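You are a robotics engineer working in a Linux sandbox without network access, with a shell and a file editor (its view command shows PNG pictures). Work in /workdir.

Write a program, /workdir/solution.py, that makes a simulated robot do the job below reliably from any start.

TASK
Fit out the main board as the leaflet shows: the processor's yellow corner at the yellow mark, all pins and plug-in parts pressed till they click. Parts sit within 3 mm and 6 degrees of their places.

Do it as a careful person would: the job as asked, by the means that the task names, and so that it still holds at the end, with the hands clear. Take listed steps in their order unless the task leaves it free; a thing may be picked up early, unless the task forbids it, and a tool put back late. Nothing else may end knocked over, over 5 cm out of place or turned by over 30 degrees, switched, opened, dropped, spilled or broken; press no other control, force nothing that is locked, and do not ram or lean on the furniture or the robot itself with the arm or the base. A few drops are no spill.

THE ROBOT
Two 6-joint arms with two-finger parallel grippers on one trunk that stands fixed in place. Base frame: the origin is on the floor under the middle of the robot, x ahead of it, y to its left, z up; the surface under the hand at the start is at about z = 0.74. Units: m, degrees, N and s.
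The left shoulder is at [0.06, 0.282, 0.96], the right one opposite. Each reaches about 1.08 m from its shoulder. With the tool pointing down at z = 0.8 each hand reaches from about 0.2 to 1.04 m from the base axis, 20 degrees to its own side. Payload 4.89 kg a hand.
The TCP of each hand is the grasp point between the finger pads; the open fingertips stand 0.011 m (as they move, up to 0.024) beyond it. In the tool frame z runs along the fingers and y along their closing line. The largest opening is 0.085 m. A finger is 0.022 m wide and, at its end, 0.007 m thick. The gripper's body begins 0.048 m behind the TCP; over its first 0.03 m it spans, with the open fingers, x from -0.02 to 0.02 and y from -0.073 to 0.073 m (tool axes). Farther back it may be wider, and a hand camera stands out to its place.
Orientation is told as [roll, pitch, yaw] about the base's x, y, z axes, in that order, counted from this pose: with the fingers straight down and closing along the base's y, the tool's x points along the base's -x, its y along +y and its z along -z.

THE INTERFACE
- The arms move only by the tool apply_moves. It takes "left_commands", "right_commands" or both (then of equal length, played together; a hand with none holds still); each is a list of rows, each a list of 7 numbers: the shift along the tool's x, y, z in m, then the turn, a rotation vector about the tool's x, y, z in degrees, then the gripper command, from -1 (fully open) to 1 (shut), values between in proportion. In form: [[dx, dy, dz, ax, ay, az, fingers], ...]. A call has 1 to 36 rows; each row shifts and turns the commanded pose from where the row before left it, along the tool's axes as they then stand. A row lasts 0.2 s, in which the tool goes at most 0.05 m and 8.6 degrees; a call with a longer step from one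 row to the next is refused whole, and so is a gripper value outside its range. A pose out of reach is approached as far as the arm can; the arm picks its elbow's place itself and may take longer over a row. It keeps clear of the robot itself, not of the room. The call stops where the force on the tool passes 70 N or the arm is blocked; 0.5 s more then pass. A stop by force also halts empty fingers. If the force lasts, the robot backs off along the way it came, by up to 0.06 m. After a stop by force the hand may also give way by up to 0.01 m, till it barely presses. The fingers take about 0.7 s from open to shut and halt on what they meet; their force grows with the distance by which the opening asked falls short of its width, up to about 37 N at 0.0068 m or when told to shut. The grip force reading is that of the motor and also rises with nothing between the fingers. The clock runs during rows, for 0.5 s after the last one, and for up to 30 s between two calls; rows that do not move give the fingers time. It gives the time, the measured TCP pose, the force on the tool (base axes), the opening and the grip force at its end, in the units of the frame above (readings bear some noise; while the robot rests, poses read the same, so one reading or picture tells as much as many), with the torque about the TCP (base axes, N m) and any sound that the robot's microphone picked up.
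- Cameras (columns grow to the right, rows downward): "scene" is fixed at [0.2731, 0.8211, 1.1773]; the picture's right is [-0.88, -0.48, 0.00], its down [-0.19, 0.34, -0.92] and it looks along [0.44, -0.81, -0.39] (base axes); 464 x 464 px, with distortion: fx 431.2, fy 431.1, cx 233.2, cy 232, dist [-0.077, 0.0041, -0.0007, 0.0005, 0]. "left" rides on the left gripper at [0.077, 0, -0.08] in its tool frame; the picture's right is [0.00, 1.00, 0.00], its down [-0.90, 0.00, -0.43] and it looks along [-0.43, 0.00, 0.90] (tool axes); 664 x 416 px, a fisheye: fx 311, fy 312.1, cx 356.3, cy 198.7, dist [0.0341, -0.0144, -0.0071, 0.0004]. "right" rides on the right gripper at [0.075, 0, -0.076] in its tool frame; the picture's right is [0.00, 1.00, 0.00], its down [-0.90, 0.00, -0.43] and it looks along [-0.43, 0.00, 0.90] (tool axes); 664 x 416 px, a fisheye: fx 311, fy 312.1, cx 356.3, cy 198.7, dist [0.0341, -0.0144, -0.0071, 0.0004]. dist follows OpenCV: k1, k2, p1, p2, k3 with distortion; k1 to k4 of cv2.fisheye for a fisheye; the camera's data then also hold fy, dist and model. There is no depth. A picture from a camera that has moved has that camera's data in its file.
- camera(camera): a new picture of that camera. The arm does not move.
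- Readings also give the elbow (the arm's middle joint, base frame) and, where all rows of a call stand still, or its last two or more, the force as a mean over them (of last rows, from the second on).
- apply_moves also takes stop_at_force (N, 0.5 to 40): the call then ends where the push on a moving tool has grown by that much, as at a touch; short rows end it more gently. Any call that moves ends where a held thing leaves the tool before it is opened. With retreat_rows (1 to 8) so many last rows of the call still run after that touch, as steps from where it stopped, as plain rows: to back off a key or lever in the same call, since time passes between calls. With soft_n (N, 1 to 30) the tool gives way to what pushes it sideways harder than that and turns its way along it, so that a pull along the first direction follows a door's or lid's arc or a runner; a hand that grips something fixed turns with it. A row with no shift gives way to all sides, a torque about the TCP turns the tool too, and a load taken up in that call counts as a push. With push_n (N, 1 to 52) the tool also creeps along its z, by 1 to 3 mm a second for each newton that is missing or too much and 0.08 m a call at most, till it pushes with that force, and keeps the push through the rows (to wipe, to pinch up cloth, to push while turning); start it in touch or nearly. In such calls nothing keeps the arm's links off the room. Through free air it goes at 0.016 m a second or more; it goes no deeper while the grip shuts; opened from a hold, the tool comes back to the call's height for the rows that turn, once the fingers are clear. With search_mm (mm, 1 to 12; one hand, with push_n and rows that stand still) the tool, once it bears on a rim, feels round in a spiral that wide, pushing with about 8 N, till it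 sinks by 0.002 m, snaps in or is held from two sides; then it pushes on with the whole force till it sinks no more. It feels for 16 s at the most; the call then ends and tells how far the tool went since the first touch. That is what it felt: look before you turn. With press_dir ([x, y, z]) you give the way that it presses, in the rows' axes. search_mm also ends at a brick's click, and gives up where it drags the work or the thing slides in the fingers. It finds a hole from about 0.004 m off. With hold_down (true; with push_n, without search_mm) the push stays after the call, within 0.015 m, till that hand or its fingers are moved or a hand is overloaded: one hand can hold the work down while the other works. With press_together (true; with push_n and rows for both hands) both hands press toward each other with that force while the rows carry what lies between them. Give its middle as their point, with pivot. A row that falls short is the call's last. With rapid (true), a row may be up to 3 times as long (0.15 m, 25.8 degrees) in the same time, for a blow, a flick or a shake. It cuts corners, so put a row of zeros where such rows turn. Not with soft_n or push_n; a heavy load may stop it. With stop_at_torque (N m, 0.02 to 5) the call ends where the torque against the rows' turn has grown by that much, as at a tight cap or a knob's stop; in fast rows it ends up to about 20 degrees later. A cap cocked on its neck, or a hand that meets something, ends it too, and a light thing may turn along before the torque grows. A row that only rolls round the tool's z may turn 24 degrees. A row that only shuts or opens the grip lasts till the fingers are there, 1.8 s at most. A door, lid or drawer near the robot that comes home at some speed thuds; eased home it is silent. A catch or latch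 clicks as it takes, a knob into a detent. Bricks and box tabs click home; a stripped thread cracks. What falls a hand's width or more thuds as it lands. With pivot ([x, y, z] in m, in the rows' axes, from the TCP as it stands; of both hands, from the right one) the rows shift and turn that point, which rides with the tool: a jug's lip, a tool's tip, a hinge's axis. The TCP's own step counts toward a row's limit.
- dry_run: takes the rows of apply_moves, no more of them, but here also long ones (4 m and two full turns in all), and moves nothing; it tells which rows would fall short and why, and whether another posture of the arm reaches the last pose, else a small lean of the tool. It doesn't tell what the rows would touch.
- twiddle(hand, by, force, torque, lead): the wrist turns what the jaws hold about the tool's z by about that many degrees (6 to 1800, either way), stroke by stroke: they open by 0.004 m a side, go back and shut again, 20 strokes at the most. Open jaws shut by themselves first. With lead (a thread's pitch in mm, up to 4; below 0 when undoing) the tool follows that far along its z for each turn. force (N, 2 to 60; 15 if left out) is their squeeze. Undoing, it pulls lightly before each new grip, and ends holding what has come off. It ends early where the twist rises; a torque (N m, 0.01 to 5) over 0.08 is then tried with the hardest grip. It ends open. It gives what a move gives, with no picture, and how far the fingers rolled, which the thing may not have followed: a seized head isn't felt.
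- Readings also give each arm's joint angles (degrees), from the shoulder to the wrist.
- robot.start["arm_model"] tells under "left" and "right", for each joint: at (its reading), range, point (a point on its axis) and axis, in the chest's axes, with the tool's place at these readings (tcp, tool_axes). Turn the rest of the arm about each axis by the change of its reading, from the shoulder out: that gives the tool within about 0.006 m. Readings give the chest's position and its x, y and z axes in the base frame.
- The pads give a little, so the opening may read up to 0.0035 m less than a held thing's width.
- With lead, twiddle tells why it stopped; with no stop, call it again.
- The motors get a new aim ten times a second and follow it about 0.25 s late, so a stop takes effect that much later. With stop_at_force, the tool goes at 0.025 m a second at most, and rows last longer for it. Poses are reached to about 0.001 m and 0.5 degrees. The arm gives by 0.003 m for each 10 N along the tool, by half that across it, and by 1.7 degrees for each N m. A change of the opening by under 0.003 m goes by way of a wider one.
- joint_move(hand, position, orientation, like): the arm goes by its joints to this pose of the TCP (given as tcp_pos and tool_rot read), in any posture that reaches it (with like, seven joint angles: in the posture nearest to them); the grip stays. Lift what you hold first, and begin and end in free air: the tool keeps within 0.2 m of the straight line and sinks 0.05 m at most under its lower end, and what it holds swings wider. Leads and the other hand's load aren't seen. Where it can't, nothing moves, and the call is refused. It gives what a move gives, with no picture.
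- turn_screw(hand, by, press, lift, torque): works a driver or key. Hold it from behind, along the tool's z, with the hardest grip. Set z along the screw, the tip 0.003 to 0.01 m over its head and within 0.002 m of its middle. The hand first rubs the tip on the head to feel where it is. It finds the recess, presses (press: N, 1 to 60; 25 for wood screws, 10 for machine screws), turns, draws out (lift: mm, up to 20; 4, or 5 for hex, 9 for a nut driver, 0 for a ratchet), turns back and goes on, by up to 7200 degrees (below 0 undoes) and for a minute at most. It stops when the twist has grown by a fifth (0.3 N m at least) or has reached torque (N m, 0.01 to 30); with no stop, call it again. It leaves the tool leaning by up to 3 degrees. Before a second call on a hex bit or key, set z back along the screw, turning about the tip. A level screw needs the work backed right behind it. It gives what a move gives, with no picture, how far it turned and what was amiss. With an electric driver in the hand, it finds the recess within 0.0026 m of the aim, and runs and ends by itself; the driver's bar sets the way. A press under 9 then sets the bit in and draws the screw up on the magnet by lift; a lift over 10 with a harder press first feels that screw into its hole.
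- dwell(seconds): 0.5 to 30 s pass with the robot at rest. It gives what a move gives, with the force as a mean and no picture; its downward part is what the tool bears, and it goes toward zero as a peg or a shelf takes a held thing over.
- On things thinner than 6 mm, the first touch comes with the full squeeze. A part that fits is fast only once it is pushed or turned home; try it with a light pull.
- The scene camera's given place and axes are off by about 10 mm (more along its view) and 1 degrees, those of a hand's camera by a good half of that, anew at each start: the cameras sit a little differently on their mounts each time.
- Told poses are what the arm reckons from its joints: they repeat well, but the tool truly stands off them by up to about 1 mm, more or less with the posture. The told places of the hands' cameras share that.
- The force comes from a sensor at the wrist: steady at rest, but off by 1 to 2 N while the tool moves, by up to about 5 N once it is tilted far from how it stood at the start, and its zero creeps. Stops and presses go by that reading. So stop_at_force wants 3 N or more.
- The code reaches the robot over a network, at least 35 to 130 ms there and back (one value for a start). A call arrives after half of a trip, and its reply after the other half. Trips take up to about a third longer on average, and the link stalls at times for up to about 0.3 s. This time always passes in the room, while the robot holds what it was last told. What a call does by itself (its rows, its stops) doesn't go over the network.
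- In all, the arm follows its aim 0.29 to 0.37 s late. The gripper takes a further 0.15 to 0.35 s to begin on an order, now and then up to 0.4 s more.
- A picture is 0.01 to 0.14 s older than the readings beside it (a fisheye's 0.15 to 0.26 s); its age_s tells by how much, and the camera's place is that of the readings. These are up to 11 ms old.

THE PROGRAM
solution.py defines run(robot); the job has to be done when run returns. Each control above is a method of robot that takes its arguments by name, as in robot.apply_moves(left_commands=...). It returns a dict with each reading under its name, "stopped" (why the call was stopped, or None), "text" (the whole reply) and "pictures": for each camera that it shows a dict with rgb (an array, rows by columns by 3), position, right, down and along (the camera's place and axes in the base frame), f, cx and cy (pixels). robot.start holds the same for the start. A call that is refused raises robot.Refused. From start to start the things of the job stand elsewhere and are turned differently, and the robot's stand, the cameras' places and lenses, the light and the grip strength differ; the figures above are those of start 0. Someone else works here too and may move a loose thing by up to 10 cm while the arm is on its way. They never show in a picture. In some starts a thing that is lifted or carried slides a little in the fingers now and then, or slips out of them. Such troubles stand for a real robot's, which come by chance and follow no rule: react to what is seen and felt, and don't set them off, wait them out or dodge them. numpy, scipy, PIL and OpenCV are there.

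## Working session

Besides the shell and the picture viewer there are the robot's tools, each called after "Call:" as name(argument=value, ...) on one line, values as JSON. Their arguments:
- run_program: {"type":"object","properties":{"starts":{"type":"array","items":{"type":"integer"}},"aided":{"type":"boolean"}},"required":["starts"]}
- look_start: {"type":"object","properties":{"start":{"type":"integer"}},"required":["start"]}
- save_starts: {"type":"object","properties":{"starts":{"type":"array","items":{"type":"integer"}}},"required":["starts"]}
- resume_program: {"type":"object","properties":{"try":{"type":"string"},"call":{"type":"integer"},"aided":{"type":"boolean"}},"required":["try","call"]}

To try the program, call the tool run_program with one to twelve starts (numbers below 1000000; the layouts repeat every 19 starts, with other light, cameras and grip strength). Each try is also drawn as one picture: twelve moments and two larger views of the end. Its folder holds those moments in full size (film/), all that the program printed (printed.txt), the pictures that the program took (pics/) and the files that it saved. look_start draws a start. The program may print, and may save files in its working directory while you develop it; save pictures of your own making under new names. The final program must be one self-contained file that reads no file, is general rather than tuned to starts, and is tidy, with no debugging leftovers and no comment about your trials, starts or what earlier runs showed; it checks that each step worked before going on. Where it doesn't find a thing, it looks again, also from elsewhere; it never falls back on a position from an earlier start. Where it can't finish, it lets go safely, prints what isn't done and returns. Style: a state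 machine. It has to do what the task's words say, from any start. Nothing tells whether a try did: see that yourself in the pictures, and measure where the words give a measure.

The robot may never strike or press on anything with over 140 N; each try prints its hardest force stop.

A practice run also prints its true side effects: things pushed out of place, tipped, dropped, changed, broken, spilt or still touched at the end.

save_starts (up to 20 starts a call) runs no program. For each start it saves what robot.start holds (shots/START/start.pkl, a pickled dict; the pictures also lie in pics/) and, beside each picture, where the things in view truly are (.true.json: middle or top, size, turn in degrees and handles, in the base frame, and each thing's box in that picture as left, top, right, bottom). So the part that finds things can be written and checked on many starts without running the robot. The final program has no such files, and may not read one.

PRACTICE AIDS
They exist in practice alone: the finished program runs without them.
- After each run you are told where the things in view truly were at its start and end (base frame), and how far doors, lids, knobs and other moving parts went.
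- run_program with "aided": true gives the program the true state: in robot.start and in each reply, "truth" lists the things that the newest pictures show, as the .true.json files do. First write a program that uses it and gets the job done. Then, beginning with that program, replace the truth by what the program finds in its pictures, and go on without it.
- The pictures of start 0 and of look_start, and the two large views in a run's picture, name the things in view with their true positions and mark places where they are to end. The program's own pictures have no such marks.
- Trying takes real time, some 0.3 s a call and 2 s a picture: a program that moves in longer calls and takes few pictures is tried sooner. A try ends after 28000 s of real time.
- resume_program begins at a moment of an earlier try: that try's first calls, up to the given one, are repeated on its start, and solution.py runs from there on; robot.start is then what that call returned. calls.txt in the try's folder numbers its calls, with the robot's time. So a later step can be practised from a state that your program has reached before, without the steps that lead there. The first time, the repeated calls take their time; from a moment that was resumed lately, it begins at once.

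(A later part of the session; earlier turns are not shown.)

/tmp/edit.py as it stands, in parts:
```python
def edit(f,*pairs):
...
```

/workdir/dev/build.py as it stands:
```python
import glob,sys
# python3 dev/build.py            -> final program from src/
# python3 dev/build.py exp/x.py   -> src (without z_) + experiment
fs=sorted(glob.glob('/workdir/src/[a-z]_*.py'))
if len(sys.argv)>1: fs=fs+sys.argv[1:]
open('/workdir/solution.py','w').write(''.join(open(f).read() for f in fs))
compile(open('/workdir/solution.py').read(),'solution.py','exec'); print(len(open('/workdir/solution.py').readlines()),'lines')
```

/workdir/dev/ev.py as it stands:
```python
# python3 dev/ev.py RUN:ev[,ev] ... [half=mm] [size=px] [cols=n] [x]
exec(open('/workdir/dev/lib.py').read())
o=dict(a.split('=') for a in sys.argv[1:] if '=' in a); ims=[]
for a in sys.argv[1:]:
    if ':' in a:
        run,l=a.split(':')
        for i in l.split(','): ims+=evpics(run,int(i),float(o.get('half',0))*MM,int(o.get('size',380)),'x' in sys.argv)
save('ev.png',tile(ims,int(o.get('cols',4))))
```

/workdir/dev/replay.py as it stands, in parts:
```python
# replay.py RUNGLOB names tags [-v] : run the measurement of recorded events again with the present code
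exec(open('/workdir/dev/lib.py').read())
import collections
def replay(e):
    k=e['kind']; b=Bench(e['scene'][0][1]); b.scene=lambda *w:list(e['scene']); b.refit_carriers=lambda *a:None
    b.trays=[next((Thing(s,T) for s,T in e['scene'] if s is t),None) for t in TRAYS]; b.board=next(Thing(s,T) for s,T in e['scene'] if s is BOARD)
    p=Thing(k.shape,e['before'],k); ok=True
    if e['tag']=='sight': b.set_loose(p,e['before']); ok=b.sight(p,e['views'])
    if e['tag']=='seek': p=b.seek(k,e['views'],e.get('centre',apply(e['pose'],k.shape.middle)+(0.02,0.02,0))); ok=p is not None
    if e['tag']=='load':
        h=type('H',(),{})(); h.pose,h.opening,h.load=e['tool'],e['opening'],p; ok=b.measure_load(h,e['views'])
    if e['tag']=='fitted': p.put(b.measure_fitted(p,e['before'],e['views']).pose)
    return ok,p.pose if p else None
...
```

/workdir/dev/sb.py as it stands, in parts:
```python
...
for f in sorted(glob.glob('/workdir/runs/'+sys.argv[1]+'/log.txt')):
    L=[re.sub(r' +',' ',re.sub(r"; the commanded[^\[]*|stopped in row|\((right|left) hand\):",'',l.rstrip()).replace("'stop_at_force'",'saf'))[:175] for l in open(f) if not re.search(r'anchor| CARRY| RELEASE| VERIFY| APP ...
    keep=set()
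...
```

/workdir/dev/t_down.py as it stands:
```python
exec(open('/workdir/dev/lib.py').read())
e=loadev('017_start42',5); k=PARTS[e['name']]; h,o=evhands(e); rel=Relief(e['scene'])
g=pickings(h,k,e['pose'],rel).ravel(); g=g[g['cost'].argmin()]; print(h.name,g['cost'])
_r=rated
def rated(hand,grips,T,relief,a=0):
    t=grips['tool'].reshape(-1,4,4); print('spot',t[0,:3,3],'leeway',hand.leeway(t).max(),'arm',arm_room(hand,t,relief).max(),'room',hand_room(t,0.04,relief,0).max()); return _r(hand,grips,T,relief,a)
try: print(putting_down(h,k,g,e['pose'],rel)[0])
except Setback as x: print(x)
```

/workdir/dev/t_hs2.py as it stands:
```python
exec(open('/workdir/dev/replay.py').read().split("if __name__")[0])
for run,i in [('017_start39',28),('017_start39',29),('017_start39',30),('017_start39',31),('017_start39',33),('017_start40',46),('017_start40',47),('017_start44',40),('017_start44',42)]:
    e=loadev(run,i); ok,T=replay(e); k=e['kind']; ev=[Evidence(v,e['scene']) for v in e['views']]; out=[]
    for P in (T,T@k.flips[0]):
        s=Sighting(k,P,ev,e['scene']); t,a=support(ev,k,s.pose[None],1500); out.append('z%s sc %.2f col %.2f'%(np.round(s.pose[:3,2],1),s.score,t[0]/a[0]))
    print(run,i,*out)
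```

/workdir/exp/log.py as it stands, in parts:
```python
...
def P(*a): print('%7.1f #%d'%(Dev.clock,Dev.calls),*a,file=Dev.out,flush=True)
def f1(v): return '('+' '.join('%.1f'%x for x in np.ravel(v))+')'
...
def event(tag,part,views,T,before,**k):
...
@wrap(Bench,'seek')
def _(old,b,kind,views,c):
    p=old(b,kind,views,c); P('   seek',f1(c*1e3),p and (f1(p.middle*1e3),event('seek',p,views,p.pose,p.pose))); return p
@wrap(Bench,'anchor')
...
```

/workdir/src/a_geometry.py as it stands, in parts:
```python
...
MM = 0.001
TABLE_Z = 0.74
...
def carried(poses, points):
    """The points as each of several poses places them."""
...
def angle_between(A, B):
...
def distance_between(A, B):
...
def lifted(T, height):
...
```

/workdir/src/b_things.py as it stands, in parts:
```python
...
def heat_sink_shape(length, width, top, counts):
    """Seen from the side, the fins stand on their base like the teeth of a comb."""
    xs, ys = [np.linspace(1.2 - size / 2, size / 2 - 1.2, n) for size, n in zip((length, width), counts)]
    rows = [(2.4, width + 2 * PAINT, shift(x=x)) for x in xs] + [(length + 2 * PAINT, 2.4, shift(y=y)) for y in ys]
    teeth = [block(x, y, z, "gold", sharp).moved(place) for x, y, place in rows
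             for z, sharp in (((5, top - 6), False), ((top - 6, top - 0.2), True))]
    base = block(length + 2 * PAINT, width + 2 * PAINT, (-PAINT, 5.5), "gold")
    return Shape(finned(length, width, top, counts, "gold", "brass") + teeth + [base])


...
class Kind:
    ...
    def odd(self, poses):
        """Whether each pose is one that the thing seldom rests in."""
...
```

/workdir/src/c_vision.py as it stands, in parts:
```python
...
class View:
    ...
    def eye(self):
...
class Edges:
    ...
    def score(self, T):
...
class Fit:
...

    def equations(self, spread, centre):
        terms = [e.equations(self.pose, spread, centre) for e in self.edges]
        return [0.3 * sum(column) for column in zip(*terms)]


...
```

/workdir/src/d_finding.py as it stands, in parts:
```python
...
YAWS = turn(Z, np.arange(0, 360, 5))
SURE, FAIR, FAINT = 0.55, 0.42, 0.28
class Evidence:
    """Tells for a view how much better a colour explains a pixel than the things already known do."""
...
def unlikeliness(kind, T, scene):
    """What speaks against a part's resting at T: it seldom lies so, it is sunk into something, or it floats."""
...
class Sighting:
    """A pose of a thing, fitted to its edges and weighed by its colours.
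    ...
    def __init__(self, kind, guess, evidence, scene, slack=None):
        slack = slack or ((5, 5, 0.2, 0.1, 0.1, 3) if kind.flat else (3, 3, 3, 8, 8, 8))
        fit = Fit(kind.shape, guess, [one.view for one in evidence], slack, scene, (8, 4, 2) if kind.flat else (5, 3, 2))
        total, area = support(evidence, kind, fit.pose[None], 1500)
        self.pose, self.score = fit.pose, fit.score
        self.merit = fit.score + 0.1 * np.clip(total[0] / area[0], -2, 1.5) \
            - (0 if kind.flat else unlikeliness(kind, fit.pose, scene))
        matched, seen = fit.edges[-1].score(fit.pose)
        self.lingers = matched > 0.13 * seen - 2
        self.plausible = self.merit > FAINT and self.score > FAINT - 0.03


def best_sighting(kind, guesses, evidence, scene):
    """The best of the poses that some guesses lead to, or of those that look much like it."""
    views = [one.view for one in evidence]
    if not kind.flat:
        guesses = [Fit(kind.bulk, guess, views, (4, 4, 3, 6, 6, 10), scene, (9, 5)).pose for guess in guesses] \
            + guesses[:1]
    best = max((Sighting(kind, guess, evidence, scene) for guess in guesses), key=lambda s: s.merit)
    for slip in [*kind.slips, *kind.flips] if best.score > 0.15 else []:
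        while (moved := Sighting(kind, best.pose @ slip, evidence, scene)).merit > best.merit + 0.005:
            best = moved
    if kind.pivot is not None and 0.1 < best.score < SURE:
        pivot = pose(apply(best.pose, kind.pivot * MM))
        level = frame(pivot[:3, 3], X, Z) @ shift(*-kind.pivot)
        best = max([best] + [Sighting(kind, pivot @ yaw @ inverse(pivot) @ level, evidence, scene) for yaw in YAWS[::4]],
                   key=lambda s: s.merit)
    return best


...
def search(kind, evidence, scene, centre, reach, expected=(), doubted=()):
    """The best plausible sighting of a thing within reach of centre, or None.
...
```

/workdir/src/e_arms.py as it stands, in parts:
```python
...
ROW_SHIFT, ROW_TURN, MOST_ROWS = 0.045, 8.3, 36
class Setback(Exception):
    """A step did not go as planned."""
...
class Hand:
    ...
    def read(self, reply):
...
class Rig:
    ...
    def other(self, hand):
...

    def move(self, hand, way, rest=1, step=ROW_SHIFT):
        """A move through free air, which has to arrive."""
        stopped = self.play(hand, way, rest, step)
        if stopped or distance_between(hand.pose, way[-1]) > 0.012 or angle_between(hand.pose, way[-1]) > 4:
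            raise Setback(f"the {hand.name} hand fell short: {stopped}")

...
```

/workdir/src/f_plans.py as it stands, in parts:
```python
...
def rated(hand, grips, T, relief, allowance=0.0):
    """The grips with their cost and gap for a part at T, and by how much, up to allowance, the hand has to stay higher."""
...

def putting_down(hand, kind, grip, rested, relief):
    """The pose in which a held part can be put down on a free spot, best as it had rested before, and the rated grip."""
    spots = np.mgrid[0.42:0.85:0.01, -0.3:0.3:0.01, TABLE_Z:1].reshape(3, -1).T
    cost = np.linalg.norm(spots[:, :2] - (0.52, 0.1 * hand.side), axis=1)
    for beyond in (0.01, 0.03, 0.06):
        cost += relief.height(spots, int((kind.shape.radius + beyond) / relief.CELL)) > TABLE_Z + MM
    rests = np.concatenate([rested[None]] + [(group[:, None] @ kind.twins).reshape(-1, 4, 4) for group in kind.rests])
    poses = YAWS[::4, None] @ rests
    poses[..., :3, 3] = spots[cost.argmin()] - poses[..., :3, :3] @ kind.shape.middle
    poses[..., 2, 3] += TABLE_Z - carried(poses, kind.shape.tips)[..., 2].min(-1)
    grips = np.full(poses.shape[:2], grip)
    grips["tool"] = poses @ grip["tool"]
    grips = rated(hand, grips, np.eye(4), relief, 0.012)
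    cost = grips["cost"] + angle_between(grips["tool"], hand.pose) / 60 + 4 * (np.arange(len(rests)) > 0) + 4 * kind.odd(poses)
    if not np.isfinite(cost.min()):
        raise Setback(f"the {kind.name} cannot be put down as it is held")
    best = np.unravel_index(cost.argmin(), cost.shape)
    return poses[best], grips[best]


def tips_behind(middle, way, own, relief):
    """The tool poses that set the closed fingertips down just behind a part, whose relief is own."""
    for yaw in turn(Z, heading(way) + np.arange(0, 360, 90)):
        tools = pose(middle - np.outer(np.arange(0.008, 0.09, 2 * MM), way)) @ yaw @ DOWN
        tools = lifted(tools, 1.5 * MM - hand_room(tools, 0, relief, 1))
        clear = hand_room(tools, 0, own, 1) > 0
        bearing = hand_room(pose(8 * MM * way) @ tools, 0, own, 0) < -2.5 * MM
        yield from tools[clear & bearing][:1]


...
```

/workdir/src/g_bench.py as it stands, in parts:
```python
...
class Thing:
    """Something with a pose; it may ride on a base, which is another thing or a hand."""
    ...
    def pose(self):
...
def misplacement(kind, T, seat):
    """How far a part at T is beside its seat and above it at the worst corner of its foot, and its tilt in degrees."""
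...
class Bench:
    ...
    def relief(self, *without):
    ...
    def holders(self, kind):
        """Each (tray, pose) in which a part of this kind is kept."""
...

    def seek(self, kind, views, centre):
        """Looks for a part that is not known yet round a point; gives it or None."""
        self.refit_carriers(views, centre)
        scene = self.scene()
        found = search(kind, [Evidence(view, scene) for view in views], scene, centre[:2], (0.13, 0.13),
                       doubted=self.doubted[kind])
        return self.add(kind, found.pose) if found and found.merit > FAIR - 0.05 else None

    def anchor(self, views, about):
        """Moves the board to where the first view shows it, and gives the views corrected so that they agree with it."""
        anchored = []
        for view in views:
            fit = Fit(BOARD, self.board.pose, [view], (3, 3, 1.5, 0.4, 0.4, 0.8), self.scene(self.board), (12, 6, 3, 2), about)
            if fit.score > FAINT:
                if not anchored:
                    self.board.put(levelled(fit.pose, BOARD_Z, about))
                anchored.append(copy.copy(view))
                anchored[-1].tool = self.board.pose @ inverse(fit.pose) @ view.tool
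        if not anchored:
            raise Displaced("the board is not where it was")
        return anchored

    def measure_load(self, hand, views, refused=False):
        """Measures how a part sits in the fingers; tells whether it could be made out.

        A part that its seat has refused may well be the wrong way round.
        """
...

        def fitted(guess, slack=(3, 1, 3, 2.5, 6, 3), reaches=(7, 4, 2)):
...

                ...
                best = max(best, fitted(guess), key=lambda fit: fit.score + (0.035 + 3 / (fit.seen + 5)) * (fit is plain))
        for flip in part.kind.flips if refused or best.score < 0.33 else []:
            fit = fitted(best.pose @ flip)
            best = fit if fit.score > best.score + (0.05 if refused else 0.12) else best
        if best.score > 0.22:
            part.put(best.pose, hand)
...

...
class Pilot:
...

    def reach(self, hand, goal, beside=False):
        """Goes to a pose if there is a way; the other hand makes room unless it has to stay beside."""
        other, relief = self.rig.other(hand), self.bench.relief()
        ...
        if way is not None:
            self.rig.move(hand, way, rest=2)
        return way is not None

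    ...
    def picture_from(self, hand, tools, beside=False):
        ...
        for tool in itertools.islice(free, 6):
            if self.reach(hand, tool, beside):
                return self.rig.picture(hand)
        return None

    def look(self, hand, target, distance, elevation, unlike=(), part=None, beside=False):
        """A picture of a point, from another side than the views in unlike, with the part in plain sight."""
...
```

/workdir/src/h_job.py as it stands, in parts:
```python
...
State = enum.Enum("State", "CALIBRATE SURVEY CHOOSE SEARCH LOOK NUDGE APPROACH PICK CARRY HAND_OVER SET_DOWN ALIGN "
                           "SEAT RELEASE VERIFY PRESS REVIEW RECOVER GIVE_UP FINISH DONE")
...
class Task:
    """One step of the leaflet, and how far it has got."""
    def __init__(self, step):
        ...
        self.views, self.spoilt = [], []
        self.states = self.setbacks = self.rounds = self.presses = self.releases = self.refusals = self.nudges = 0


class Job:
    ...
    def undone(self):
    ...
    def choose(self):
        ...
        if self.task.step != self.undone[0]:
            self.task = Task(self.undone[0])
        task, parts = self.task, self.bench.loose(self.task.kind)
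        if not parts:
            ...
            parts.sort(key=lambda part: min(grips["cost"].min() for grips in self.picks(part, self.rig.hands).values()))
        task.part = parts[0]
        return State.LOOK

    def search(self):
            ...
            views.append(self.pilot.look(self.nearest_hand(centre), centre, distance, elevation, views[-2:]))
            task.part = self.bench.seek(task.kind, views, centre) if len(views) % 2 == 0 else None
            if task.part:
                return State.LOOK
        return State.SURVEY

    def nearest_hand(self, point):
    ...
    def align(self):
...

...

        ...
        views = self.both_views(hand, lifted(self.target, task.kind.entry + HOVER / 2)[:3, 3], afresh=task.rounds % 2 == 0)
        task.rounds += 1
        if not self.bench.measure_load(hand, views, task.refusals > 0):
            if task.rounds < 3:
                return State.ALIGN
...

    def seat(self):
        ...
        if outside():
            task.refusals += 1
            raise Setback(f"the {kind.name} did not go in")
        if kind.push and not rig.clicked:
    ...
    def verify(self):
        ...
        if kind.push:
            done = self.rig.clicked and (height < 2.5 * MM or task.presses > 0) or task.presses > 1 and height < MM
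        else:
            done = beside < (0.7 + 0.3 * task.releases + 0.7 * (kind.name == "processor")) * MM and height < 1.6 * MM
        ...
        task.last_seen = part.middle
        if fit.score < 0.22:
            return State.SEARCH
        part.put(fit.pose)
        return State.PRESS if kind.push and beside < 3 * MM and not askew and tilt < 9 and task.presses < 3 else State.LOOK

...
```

View /workdir/v/ev.png

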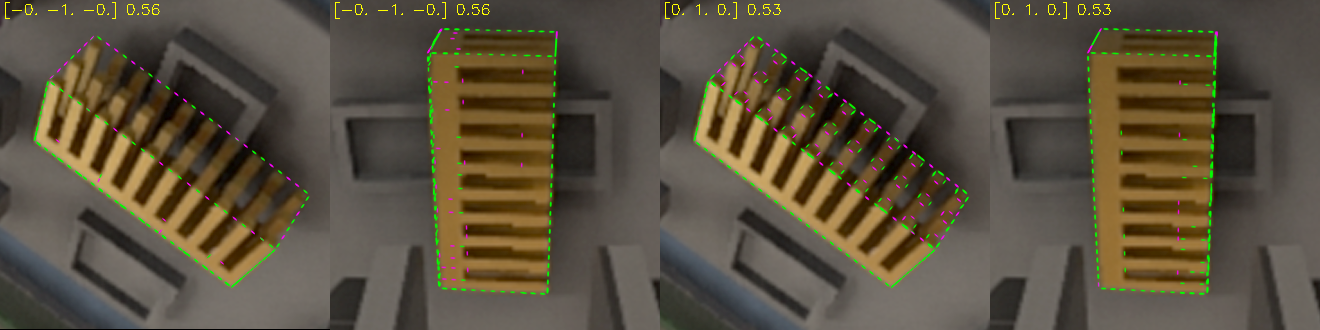

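```bash
cd /workdir && sed -i 's/rows = \[(2.4, width + 2 \* PAINT, shift(x=x)) for x in xs\] + \[(length + 2 \* PAINT, 2.4, shift(y=y))/rows = [(2.2, width + 2 * PAINT, shift(x=x)) for x in xs] + [(length + 2 * PAINT, 2.2, shift(y=y))/' src/b_things.py && python3 dev/build.py exp/log.py; python3 dev/t_hs2.py; (python3 dev/replay.py '017_*' 'narrow' 'sight,seek,load,fitted' > /tmp/a.txt 2>&1 &  python3 dev/replay.py '017_*' 'square' 'sight,seek,load,fitted' > /tmp/b.txt 2>&1; wait); cat /tmp/a.txt /tmp/b.txt | cut -c1-150
```

```text
2742 lines
017_start39 28 z[0. 1. 0.] sc 0.53 col 0.76 z[-0. -1. -0.] sc 0.50 col 0.71
017_start39 29 z[0. 1. 0.] sc 0.41 col 0.13 z[-0. -1.  0.] sc 0.36 col 0.13
017_start39 30 z[0. 1. 0.] sc 0.48 col 0.37 z[-0. -1.  0.] sc 0.41 col 0.35
017_start39 31 z[0. 1. 0.] sc 0.51 col 0.35 z[-0. -1. -0.] sc 0.48 col 0.34
017_start39 33 z[0. 1. 0.] sc 0.57 col 0.56 z[-0. -1. -0.] sc 0.51 col 0.44
017_start40 46 z[0.2 1.  0. ] sc 0.64 col 0.39 z[-0.2 -1.  -0. ] sc 0.49 col 0.45
017_start40 47 z[0.2 1.  0. ] sc 0.60 col 0.68 z[-0.2 -1.   0. ] sc 0.38 col 0.72
017_start44 40 z[-0. -0. -1.] sc 0.58 col 0.63 z[0. 0. 1.] sc 0.30 col 0.52
017_start44 42 z[ 0. -0. -1.] sc 0.55 col 0.55 z[0.  0.1 1. ] sc 0.28 col 0.49
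017_start39 28 seek narrow heat sink True d 3.8 a 70 score 0.35->0.53 up [1. 0. 0.]
017_start39 29 sight narrow heat sink True d 5.4 a 90 score 0.44->0.41 up [-1.  0.  0.]
017_start39 30 sight narrow heat sink True d 5.4 a 89 score 0.44->0.47 up [ 1. -0.  0.]
017_start39 31 sight narrow heat sink True d 5.4 a 89 score 0.44->0.51 up [1. 0. 0.]
017_start39 33 sight narrow heat sink True d 0.2 a 180 score 0.60->0.57 up [-1. -0.  0.]
017_start39 34 load narrow heat sink True d 0.3 a 179 score 0.33->0.49 up [-0.7  0.3 -0.7]
017_start39 35 load narrow heat sink True d 0.3 a 180 score 0.24->0.41 up [ 0.  0. -1.]
017_start40 46 seek narrow heat sink True d 0.4 a 4 score 0.69->0.64 up [1. 0. 0.]
017_start40 47 sight narrow heat sink True d 0.4 a 3 score 0.62->0.60 up [1. 0. 0.]
017_start44 40 sight narrow heat sink True d 1.8 a 174 score 0.14->0.58 up [-0. -0. -1.]
('narrow heat sink', 'sight') 16 mean score 0.58->0.58 min 0.14->0.41 time 3.3 median d 0.15
('narrow heat sink', 'seek') 4 mean score 0.61->0.61 min 0.35->0.53 time 2.6 median d 0.31
('narrow heat sink', 'load') 10 mean score 0.55->0.53 min 0.24->0.41 time 2.0 median d 0.12
('narrow heat sink', 'fitted') 17 mean score 0.59->0.53 min 0.25->0.25 time 0.3 median d 0.15
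('square heat sink', 'sight') 12 mean score 0.62->0.57 min 0.02->0.01 time 2.0 median d 0.06
('square heat sink', 'seek') 5 mean score 0.70->0.66 min 0.64->0.60 time 2.2 median d 0.15
('square heat sink', 'load') 7 mean score 0.60->0.57 min 0.55->0.52 time 1.3 median d 0.07
('square heat sink', 'fitted') 15 mean score 0.69->0.62 min 0.60->0.57 time 0.3 median d 0.12
```

```bash
cd /workdir && cp solution.py /tmp/sol_a.py; (python3 dev/replay.py '014_start2[0-7],015_*' 'heat sink' 'sight,seek,load,fitted' > /tmp/c.txt 2>&1 &) ; sed -n '/DROP disk/,/boot stick/p' runs/017_start45/log.txt | grep -v "{}.*op [0-9./]*  *$\|anchor" | sed 's/; the commanded.*line//; s/stopped in row//; s/F (.*) op/op/' | cut -c1-165 | head -56
```

```text
 1333.6 #632 DROP disk module at (510.1 334.4 821.1)
 1339.6 #636   RECOVER the disk module slipped out of the fingers 
 1339.6 #636   SEARCH  
 1344.0 #640    seek (509.8 334.4 755.0) ('(367.0 263.6 744.8)', 'ev70 score 0.64/271 truth(-2.0 -0.6 -1.8) tilt 91/90')
 1344.0 #640   LOOK  
 1344.0 #640    plan right 16.5 [w24 tip(0,3,14) v3.6 t1 g6.5 s0.0 c7.9] HO [w6 tip(-0,-0,32) v4.4 t0 g6.5 s0.0 c2.0]
 1355.4 #643   APPROACH  
 1361.1 #646    sight True  (-1.5 -0.7 -1.5)(-151.0 -96.5 1.5) ev71 score 0.62/299 truth(-0.5 0.1 -0.3) tilt 90/90
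 1361.1 #646    plan right 17.7 [w24 tip(0,-1,14) v2.7 t0 g6.5 s0.0 c9.1] HO [w6 tip(-0,-0,32) v4.4 t0 g6.5 s0.0 c2.0]
 1361.1 #646   PICK  
 1365.7 #648      r 6 {'stop_at_force': 5} moved (1.3 0.2 -24.7)  op 36.9/37.0  
 1367.2 #649      r 4 {'stop_at_force': 4} moved (-1.2 -0.3 -3.4)  op 36.9/37.0  
 1371.8 #652   CARRY  
 1371.8 #652   HAND_OVER  w6 tip(-0,-0,32) v4.4 t0 g6.5 s0.0 c2.0
 1383.4 #658    load True (0.3 -0.5 -0.0)(-0.6 -0.6 -0.0) ev72 score 0.59/171 truth(-0.4 -0.2 -0.4) tilt 44/44
 1387.0 #660      l 5 {'stop_at_force': 4} moved (5.2 -13.4 -14.2)  op 16.9/16.4  
 1394.0 #663   CARRY  
 1394.0 #663   ALIGN  w6 tip(-0,-0,32) v4.4 t0 g6.5 s0.0 c2.0
 1410.4 #668      off by (-0.1 0.3 8.5)(0.0 0.1 -0.2)
 1410.4 #669    load True (-0.2 -0.0 0.5)(0.2 0.4 -0.1) ev73 score 0.55/136 truth(-0.1 -0.3 0.1) tilt 1/0
 1410.4 #669   SEAT  
 1414.6 #671      l 9 {'stop_at_force': 4} moved (0.1 -0.1 -5.1) at (0.1 -0.0 5.1)(-0.1 0.3 -0.2) op 6.5/0.0  6 (left hand): TOUCH, as far along as th 
 1416.7 #672      l 7 {'push_n': 13, 'soft_n': 2} moved (0.0 0.0 -0.4) at (0.4 -0.1 4.7)(-0.2 -0.0 -0.2) op 6.5/0.0  
 1433.6 #673      l 3 {'push_n': 13, 'search_mm': 3} moved (1.1 -1.8 0.1) at (1.4 -1.5 4.8)(0.3 0.1 -1.1) op 6.5/0.0  
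 1433.6 #673   RECOVER the disk module did not go in 
 1435.1 #674   CARRY  
 1435.1 #674   ALIGN  w6 tip(-0,-0,31) v4.4 t0 g6.5 s0.0 c2.0
 1436.8 #677    load True (-0.3 0.2 0.3)(0.3 0.5 0.1) ev74 score 0.55/123 truth(0.1 -1.1 0.0) tilt 1/1
 1436.8 #677   SEAT  
 1441.1 #679      l 9 {'stop_at_force': 4} moved (0.3 -0.6 -5.3) at (0.3 -0.6 5.2)(-0.4 0.1 -0.1) op 6.5/0.0  6 (left hand): TOUCH, as far along as th 
 1443.2 #680      l 7 {'push_n': 13, 'soft_n': 2} moved (0.0 0.0 -0.4) at (0.4 -0.5 4.8)(-0.3 0.0 -0.1) op 6.5/0.0  
 1460.1 #681      l 3 {'push_n': 13, 'search_mm': 3} moved (1.1 0.8 -0.1) at (0.9 0.8 4.7)(0.2 0.6 -0.9) op 6.8/0.0  
 1460.1 #681   RECOVER the disk module did not go in 
 1461.6 #682   CARRY  
 1461.6 #682   ALIGN  w6 tip(-0,0,31) v4.4 t1 g6.5 s0.0 c2.0
 1466.4 #685      SHORT (0.2 0.7 29.3)(0.1 0.0 0.3) joints (57.5 49.3 114.9 221.8 116.8 -129.9) least leeway 15 clock: 1466.4 left_tcp_pos: [0.4871, 0.1873, 0.8348] 
 1466.4 #685   RECOVER the right hand fell short: None 
 1466.4 #685   SET_DOWN  
 1466.4 #685   RECOVER the disk module cannot be put down as it is held 
 1466.4 #685   CARRY  
 1466.4 #685   ALIGN  w6 tip(-0,0,31) v4.4 t1 g6.5 s0.0 c2.0
 1469.4 #688      SHORT (-7.9 23.3 27.1)(9.4 4.2 -15.6) joints (57.5 49.5 114.8 221.9 117.1 -130.3) least leeway 21 clock: 1469.4 left_tcp_pos: [0.4858, 0.1878, 0.83
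 1469.4 #688   RECOVER the right hand fell short: None 
 1469.4 #688   CARRY  
 1469.4 #688   ALIGN  w6 tip(-0,0,31) v4.4 t1 g6.5 s0.0 c2.0
 1475.0 #692    load True (-0.0 0.3 0.3)(0.3 -0.3 0.9) ev75 score 0.56/185 truth(0.2 -0.5 -0.1) tilt 1/0
 1475.0 #692   SEAT  
 1479.0 #694      l 9 {'stop_at_force': 4} moved (0.2 0.0 -4.6) at (0.1 -0.4 5.4)(-0.4 0.0 -0.1) op 6.5/0.0  6 (left hand): TOUCH, as far along as th 
 1481.1 #695      l 7 {'push_n': 13, 'soft_n': 2} moved (-0.2 0.0 -0.4) at (0.2 -0.5 5.0)(-0.6 -0.3 -0.2) op 6.5/0.0  
 1490.8 #696      l 3 {'push_n': 13, 'search_mm': 3} moved (-3.1 -2.4 0.4) at (-1.5 -1.0 5.4)(1.4 -1.8 0.2) op 6.5/0.0  3 (left hand): it sank and bears again, or is
 1490.8 #696   RECOVER the disk module did not go in 
 1492.3 #697   CARRY  
 1492.3 #697   ALIGN  w6 tip(-0,0,31) v4.4 t1 g6.5 s0.0 c2.0
 1494.0 #700    load True (0.7 -0.0 0.2)(0.2 -1.3 0.4) ev76 score 0.56/186 truth(0.2 -0.5 0.6) tilt 1/1
 1494.0 #700   SEAT  
 1498.2 #702      l 9 {'stop_at_force': 4} moved (0.7 0.5 -4.9) at (0.6 0.0 5.4)(-0.1 -0.2 0.1) op 6.5/0.0  6 (left hand): TOUCH, as far along as th 
```

```bash
cd /workdir && sed -n '/DROP disk/,/boot stick/p' runs/017_start45/log.txt | grep -v "{}.*op [0-9./]*  *$\|anchor" | sed 's/; the commanded.*line//; s/stopped in row//; s/F (.*) op/op/' | cut -c1-165 | tail -16; sed -n '/DROP disk/,/boot stick/p' runs/017_start41/log.txt | grep "load \|sight\|seek\|RECOVER\|snap" | cut -c1-150; python3 dev/ev.py 017_start45:70,71,73,77 half=28 size=300 cols=4
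```

```text
 1494.0 #700   SEAT  
 1498.2 #702      l 9 {'stop_at_force': 4} moved (0.7 0.5 -4.9) at (0.6 0.0 5.4)(-0.1 -0.2 0.1) op 6.5/0.0  6 (left hand): TOUCH, as far along as th 
 1500.2 #703      l 7 {'push_n': 13, 'soft_n': 2} moved (0.2 -0.1 -0.4) at (0.4 -0.1 5.0)(-0.1 0.2 0.1) op 6.5/0.0  
 1509.3 #704      l 3 {'push_n': 13, 'search_mm': 3} moved (-2.1 -2.4 0.7) at (-1.2 -1.1 5.7)(1.3 -0.3 0.2) op 6.5/0.0  3 (left hand): it sank and bears again, or is
 1509.3 #704   RECOVER the disk module did not go in 
 1510.8 #705   SET_DOWN  
 1510.8 #705   RECOVER the disk module cannot be put down as it is held 
 1510.8 #705   CARRY  
 1510.8 #705   ALIGN  w6 tip(-0,0,30) v4.4 t1 g6.5 s0.0 c2.0
 1519.8 #709    load True (-0.1 0.2 -0.1)(0.4 -0.5 179.4) ev77 score 0.63/124 truth(0.3 -0.3 0.2) tilt 0/0
 1519.8 #709   SEAT  
 1529.0 #711      l 10 {'stop_at_force': 4} moved (0.1 -0.8 -10.9) at (-0.4 -1.2 0.4)(-0.3 0.1 0.2) op 6.5/0.0  10 (left hand): TOUCH, as far along as t ['heard: sna
 1529.0 #711   RELEASE  
 1532.5 #713   VERIFY  
 1532.5 #715    fitted disk module beside 1.2 height 0.4 tilt 1.7 (-1.1 0.0 0.3)(0.1 1.7 -1.0) ev78 score 0.61/217 truth(0.5 -0.0 0.4) tilt 2/0
 1532.5 #715 == CHOOSE  [('boot stick', (-99, -47, 0.7))] cpu 237 mem 259
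 1107.8 #508   RECOVER the disk module slipped out of the fingers 
 1112.7 #512    seek (538.1 242.3 755.0) ('(547.2 205.1 767.8)', 'ev59 score 0.60/224 truth(-0.2 -1.1 0.2) tilt 90/90')
 1131.6 #518    sight True  (-0.3 -0.8 0.3)(2.2 -179.8 -0.8) ev60 score 0.60/209 truth(0.2 -0.3 -0.1) tilt 90/90
 1151.4 #528    load True (0.1 0.4 -0.4)(0.3 0.3 0.2) ev61 score 0.69/171 truth(0.8 0.6 -0.2) tilt 41/41
 1172.3 #538    load True (-0.3 0.4 1.2)(0.1 0.1 0.1) ev62 score 0.47/130 truth(0.4 -0.1 0.2) tilt 1/0
 1186.3 #542   RECOVER the disk module did not go in 
 1189.6 #546    load True (0.4 -0.1 0.2)(0.8 1.0 -178.2) ev63 score 0.53/116 truth(-0.2 -0.1 0.3) tilt 1/1
 1210.5 #552    load True (-0.0 0.3 -0.2)(-0.3 -0.1 -0.3) ev64 score 0.50/125 truth(-0.4 -0.0 -0.1) tilt 0/1
 1215.6 #554      l 9 {'stop_at_force': 4} moved (-0.3 -0.1 -9.6) at (-0.3 -0.1 0.7)(0.0 0.0 0.1) F (0.7 -0.4 0.4) op 6.5/0.0 stopped in row 9 (left h
```

View /workdir/v/ev.png

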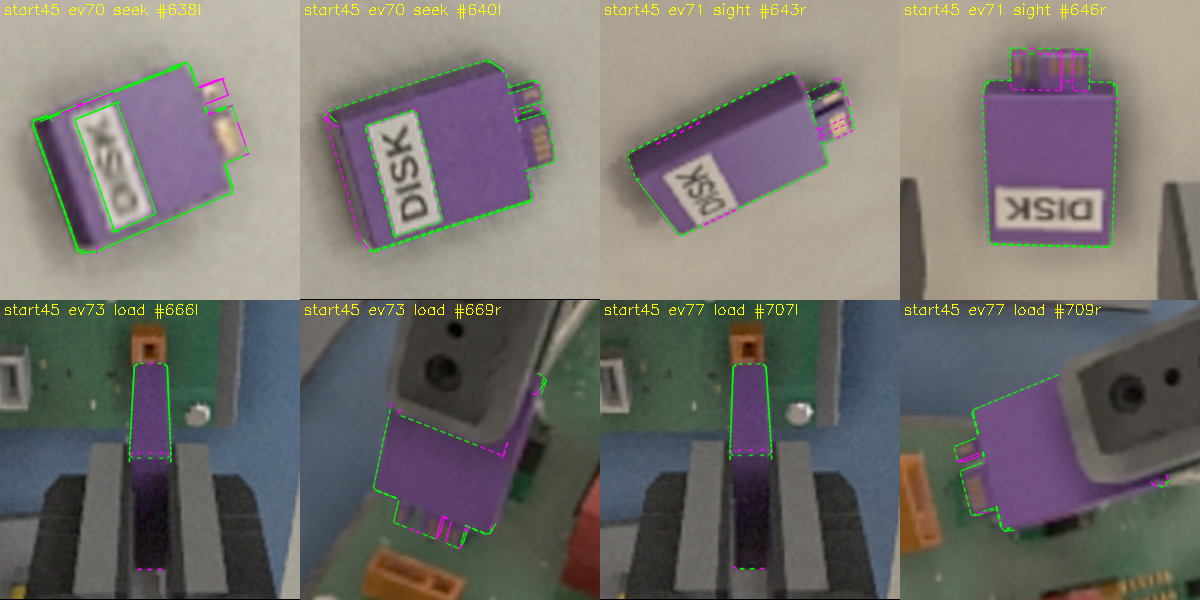

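```bash
cd /workdir && cat /tmp/c.txt | cut -c1-140; python3 - <<'E'
import sys; sys.path.insert(0,'/workdir/dev')
from edit import edit
edit('src/c_vision.py','''    def equations(self, spread, centre):
        terms =''','''    def lead_over(self, other):
        """How much more this fit explains than another that fills the same space, on the scale of the score."""
        return (self.matched - other.matched - 0.3 * (self.seen - other.seen)) / (max(self.seen, other.seen) + 5)

    def equations(self, spread, centre):
        terms =''')
edit('src/d_finding.py','''        self.pose, self.score = fit.pose, fit.score
        self.merit = fit.score + 0.1 * np.clip(total[0] / area[0], -2, 1.5) \\
            - (0 if kind.flat else unlikeliness(kind, fit.pose, scene))
''','''        self.fit, self.pose, self.score, self.colours = fit, fit.pose, fit.score, total[0] / area[0]
        self.merit = fit.score + 0.1 * np.clip(self.colours, -2, 1.5) - (0 if kind.flat else unlikeliness(kind, fit.pose, scene))
''','''        self.plausible = self.merit > FAINT and self.score > FAINT - 0.03
''','''        self.plausible = self.merit > FAINT and self.score > FAINT - 0.03

    def lead_over(self, other):
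        return self.fit.lead_over(other.fit) + 0.1 * (self.colours - other.colours)
''','''    for slip in [*kind.slips, *kind.flips] if best.score > 0.15 else []:
        while (moved := Sighting(kind, best.pose @ slip, evidence, scene)).merit > best.merit + 0.005:
            best = moved
''','''    for slip in kind.slips if best.score > 0.15 else []:
        while (moved := Sighting(kind, best.pose @ slip, evidence, scene)).merit > best.merit + 0.005:
            best = moved
    flipped = [Sighting(kind, best.pose @ flip, evidence, scene) for flip in kind.flips if best.score > 0.15]
    best = max([best, *flipped], key=lambda s: s.lead_over(best))
''')
edit('src/g_bench.py','''        for flip in part.kind.flips if refused or best.score < 0.33 else []:
            fit = fitted(best.pose @ flip)
            best = fit if fit.score > best.score + (0.05 if refused else 0.12) else best
''','''        flipped = [fitted(best.pose @ flip) for flip in part.kind.flips if refused or best.score < 0.35]
        best = max([best, *flipped], key=lambda fit: fit.lead_over(best) + (fit is best) * (-0.02 if refused else 0.1))
''','''        A part that its seat has refused may well be the wrong way round.''','''        A part that its seat has just refused may well be the wrong way round.''',
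'''    def seek(self, kind, views, centre):
        """Looks for a part that is not known yet round a point; gives it or None."""
''','''    def seek(self, kind, views, centre, seat):
        """Looks for a part that is not known yet round a point, or in its seat; gives it or None."""
''','''        found = search(kind, [Evidence(view, scene) for view in views], scene, centre[:2], (0.13, 0.13),
                       doubted=self.doubted[kind])
''','''        found = search(kind, [Evidence(view, scene) for view in views], scene, centre[:2], (0.13, 0.13),
                       self.fallen_in(kind, seat, centre), self.doubted[kind])
''','''    def anchor(self''','''    def fallen_in(self, kind, seat, near):
        """The poses in which a part that was lost near a point could stand in its seat or its holder."""
        places = [T for T in (seat, *(T for _, T in self.holders(kind))) if np.linalg.norm((T[:3, 3] - near)[:2]) < 0.04]
        return [lifted(T, height) for T in places for height in (0, 0.6 * kind.entry)]

    def anchor(self''',
'''    def reach(self, hand, goal, beside=False):
        """Goes to a pose if there is a way; the other hand makes room unless it has to stay beside."""''','''    def reach(self, hand, goal, beside=False, within=0.012):
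        """Goes to a pose if there is a way; the other hand makes room unless it has to stay beside."""''',
'''            self.rig.move(hand, way, rest=2)
        return way''','''            self.rig.move(hand, way, rest=2, within=within)
        return way''','''            if self.reach(hand, tool, beside):''','''            if self.reach(hand, tool, beside, within=0.06):''')
edit('src/e_arms.py','''    def move(self, hand, way, rest=1, step=ROW_SHIFT):
        """A move through free air, which has to arrive."""''','''    def move(self, hand, way, rest=1, step=ROW_SHIFT, within=0.012):
        """A move through free air, which has to arrive."""''',
'''        if stopped or distance_between(hand.pose, way[-1]) > 0.012 or angle_between(hand.pose, way[-1]) > 4:
            raise Setback(f"the {hand.name} hand fell short: {stopped}")''','''        if stopped or distance_between(hand.pose, way[-1]) > within or angle_between(hand.pose, way[-1]) > within / 0.003:
            raise Setback(f"the {hand.name} hand fell short: {stopped or 'it came too near the robot or the end of its reach'}")''')
s=open('/workdir/src/f_plans.py').read()
a=s.index('def putting_down('); b=s.index('def tips_behind(')
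s=s[:a]+'''def putting_down(hand, kind, grip, rested, relief):
    """The pose in which a held part can be put down, and the rated grip.

    A free spot is best, with the part lying as it did before; the last resort is the place where it rested.
    """
    spots = np.mgrid[0.34:0.85:0.02, -0.42:0.43:0.02, TABLE_Z:1].reshape(3, -1).T
    crowded = 8 * np.linalg.norm(spots[:, :2] - (0.5, 0.15 * hand.side), axis=1)
    for beyond, price in ((0.005, 30), (0.025, 3), (0.05, 1.5)):
        crowded += price * (relief.height(spots, int((kind.shape.radius + beyond) / relief.CELL)) > TABLE_Z + MM)
    rests = np.concatenate([rested[None]] + [(group[:, None] @ kind.twins).reshape(-1, 4, 4) for group in kind.rests])
    poses, costs = [rested[None]], [[20.0]]
    for _ in range(4):
        spot, turned = spots[crowded.argmin()], (YAWS[::4, None] @ rests).reshape(-1, 4, 4)
        turned[:, :3, 3] = spot - turned[:, :3, :3] @ kind.shape.middle
        poses.append(lifted(turned, TABLE_Z - carried(turned, kind.shape.tips)[..., 2].min(-1)))
        costs.append(crowded.min() + 4 * (np.arange(len(turned)) % len(rests) > 0) + 4 * kind.odd(turned))
        crowded[np.linalg.norm(spots - spot, axis=1) < 0.1] = np.inf
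    poses = np.concatenate(poses)
    grips = np.full(len(poses), grip)
    grips["tool"] = poses @ grip["tool"]
    grips = rated(hand, grips, np.eye(4), relief, 0.012)
    costs = np.concatenate(costs) + grips["cost"] + angle_between(grips["tool"], hand.pose) / 60
    if not np.isfinite(costs.min()):
        raise Setback(f"the {kind.name} cannot be put down as it is held")
    return poses[costs.argmin()], grips[costs.argmin()]


'''+s[b:]
open('/workdir/src/f_plans.py','w').write(s)
edit('src/h_job.py','''        self.states = self.setbacks = self.rounds = self.presses = self.releases = self.refusals = self.nudges = 0
''','''        self.states = self.setbacks = self.rounds = self.presses = self.releases = self.nudges = 0
        self.refused = False
''','''            self.task = Task(self.undone[0])
''','''            self.task, self.rig.clicked = Task(self.undone[0]), False
''','''        task.part = parts[0]
        return State.LOOK
''','''        return self.take_up(parts[0])

    def take_up(self, part):
        """The state in which to go on with a part; one that has fallen into its seat is checked there."""
        task = self.task
        task.part = part
        beside, height, _ = misplacement(task.kind, part.pose, self.target)
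        if beside > 3 * MM or height > task.kind.entry + 2 * MM:
            return State.LOOK
        task.hand = self.nearest_hand(part.middle)
        self.pilot.look(task.hand, part.middle, 0.15, 65, part=part)
        return State.VERIFY
''','''            task.part = self.bench.seek(task.kind, views, centre) if len(views) % 2 == 0 else None
            if task.part:
                return State.LOOK
''','''            task.part = self.bench.seek(task.kind, views, centre, self.target) if len(views) % 2 == 0 else None
            if task.part:
                return self.take_up(task.part)
''','''        task.rounds += 1
        if not self.bench.measure_load(hand, views, task.refusals > 0):
''','''        seen = self.bench.measure_load(hand, views, task.refused)
        task.rounds, task.refused = task.rounds + 1, False
        if not seen:
''','''            task.refusals += 1
''','''            task.refused = True
''','''            done = self.rig.clicked and (height < 2.5 * MM or task.presses > 0) or task.presses > 1 and height < MM
''','''            done = (height < 2.5 * MM or task.presses > 0) if self.rig.clicked \\
                else task.presses > 1 and height < MM and fit.score > FAIR
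''','''        if fit.score < 0.22:
            return State.SEARCH
''','''        if fit.score < 0.22:
            self.bench.doubted[kind].append(part.middle)
            return State.SEARCH
''')
edit('exp/log.py','''def _(old,b,kind,views,c):
    p=old(b,kind,views,c); P('   seek',f1(c*1e3),p and (f1(p.middle*1e3),event('seek',p,views,p.pose,p.pose))); return p''','''def _(old,b,kind,views,c,seat):
    p=old(b,kind,views,c,seat); q=p or Thing(kind.shape,pose(c),kind); P('   seek',f1(c*1e3),p and f1(p.middle*1e3),event('seek',q,views,q.pose,q.pose,centre=c,seat=seat,ok=bool(p))); return p''')
edit('dev/replay.py',"+(0.02,0.02,0))); ok","+(0.02,0.02,0)),e.get('seat',np.eye(4))); ok")
E
grep -n "def lifted" -A4 src/a_geometry.py; pgrep -f replay.py
```

```text
91:def lifted(T, height):
92-    return pose(np.multiply.outer(height, Z)) @ T
93-
94-
95-def backed(tool, length):
8861
```

```bash
cd /workdir && python3 dev/build.py exp/log.py; python3 dev/t_down.py | tail -5;  python3 dev/replay.py '017_*' 'module|processor' 'sight,seek' | cut -c1-140; python3 dev/t_hs2.py | cut -c1-100; cat /tmp/c.txt | cut -c1-140
```

```text
2775 lines
spot [ 0.64 -0.05  0.76] leeway 48.917275475212655 arm 0.11118347925605976 room 0.001640915870666504
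[[ 0.83  0.51  0.22  0.38]
 [-0.49  0.86 -0.12  0.22]
 [-0.25 -0.01  0.97  0.74]
 [ 0.    0.    0.    1.  ]]
017_start38 72 seek disk module True d 2.4 a 121 score 0.32->0.63 up [-0.2  0.6  0.8]
017_start41 60 sight disk module True d 0.4 a 180 score 0.60->0.55 up [-0.4 -0.9 -0. ]
017_start43 48 seek disk module True d 2.6 a 1 score 0.57->0.60 up [-0.3 -0.9 -0.1]
017_start45 2 seek processor True d 0.0 a 90 score 0.58->0.51 up [-0.1 -0.   1. ]
017_start45 71 sight disk module True d 0.3 a 180 score 0.62->0.61 up [ 0. -1. -0.]
017_start45 83 seek security module True d 26.4 a 165 score 0.69->0.20 up [-0.1  0.9  0.5]
('processor', 'sight') 19 mean score 0.54->0.54 min 0.43->0.43 time 0.6 median d 0.00
('disk module', 'sight') 12 mean score 0.60->0.60 min 0.53->0.53 time 0.6 median d 0.00
('disk module', 'seek') 4 mean score 0.53->0.62 min 0.32->0.60 time 0.9 median d 1.26
('security module', 'sight') 10 mean score 0.60->0.60 min 0.52->0.52 time 0.4 median d 0.00
('security module', 'seek') 3 mean score 0.61->0.45 min 0.57->0.20 time 1.1 median d 0.02
('processor', 'seek') 5 mean score 0.56->0.55 min 0.51->0.51 time 1.0 median d 0.01
017_start39 28 z[0. 1. 0.] sc 0.53 col 0.76 z[-0. -1. -0.] sc 0.50 col 0.71
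017_start39 29 z[0. 1. 0.] sc 0.41 col 0.13 z[-0. -1.  0.] sc 0.36 col 0.13
017_start39 30 z[0. 1. 0.] sc 0.48 col 0.37 z[-0. -1.  0.] sc 0.41 col 0.35
017_start39 31 z[0. 1. 0.] sc 0.51 col 0.35 z[-0. -1. -0.] sc 0.48 col 0.34
017_start39 33 z[0. 1. 0.] sc 0.57 col 0.56 z[-0. -1. -0.] sc 0.51 col 0.44
017_start40 46 z[0.2 1.  0. ] sc 0.64 col 0.39 z[-0.2 -1.  -0. ] sc 0.49 col 0.45
017_start40 47 z[0.2 1.  0. ] sc 0.60 col 0.68 z[-0.2 -1.   0. ] sc 0.38 col 0.72
017_start44 40 z[-0. -0. -1.] sc 0.58 col 0.63 z[0. 0. 1.] sc 0.30 col 0.52
017_start44 42 z[ 0. -0. -1.] sc 0.55 col 0.55 z[0.  0.1 1. ] sc 0.28 col 0.49
('narrow heat sink', 'sight') 19 mean score 0.63->0.60 min 0.46->0.48 time 2.0 median d 0.10
('narrow heat sink', 'load') 18 mean score 0.59->0.55 min 0.51->0.45 time 1.8 median d 0.11
('narrow heat sink', 'fitted') 36 mean score 0.70->0.62 min 0.60->0.55 time 0.3 median d 0.13
('square heat sink', 'sight') 18 mean score 0.68->0.63 min 0.60->0.57 time 2.1 median d 0.06
('square heat sink', 'load') 18 mean score 0.61->0.57 min 0.57->0.53 time 1.3 median d 0.07
('square heat sink', 'fitted') 36 mean score 0.69->0.62 min 0.61->0.55 time 0.3 median d 0.12
('narrow heat sink', 'seek') 1 mean score 0.67->0.62 min 0.67->0.62 time 2.9 median d 0.11
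```

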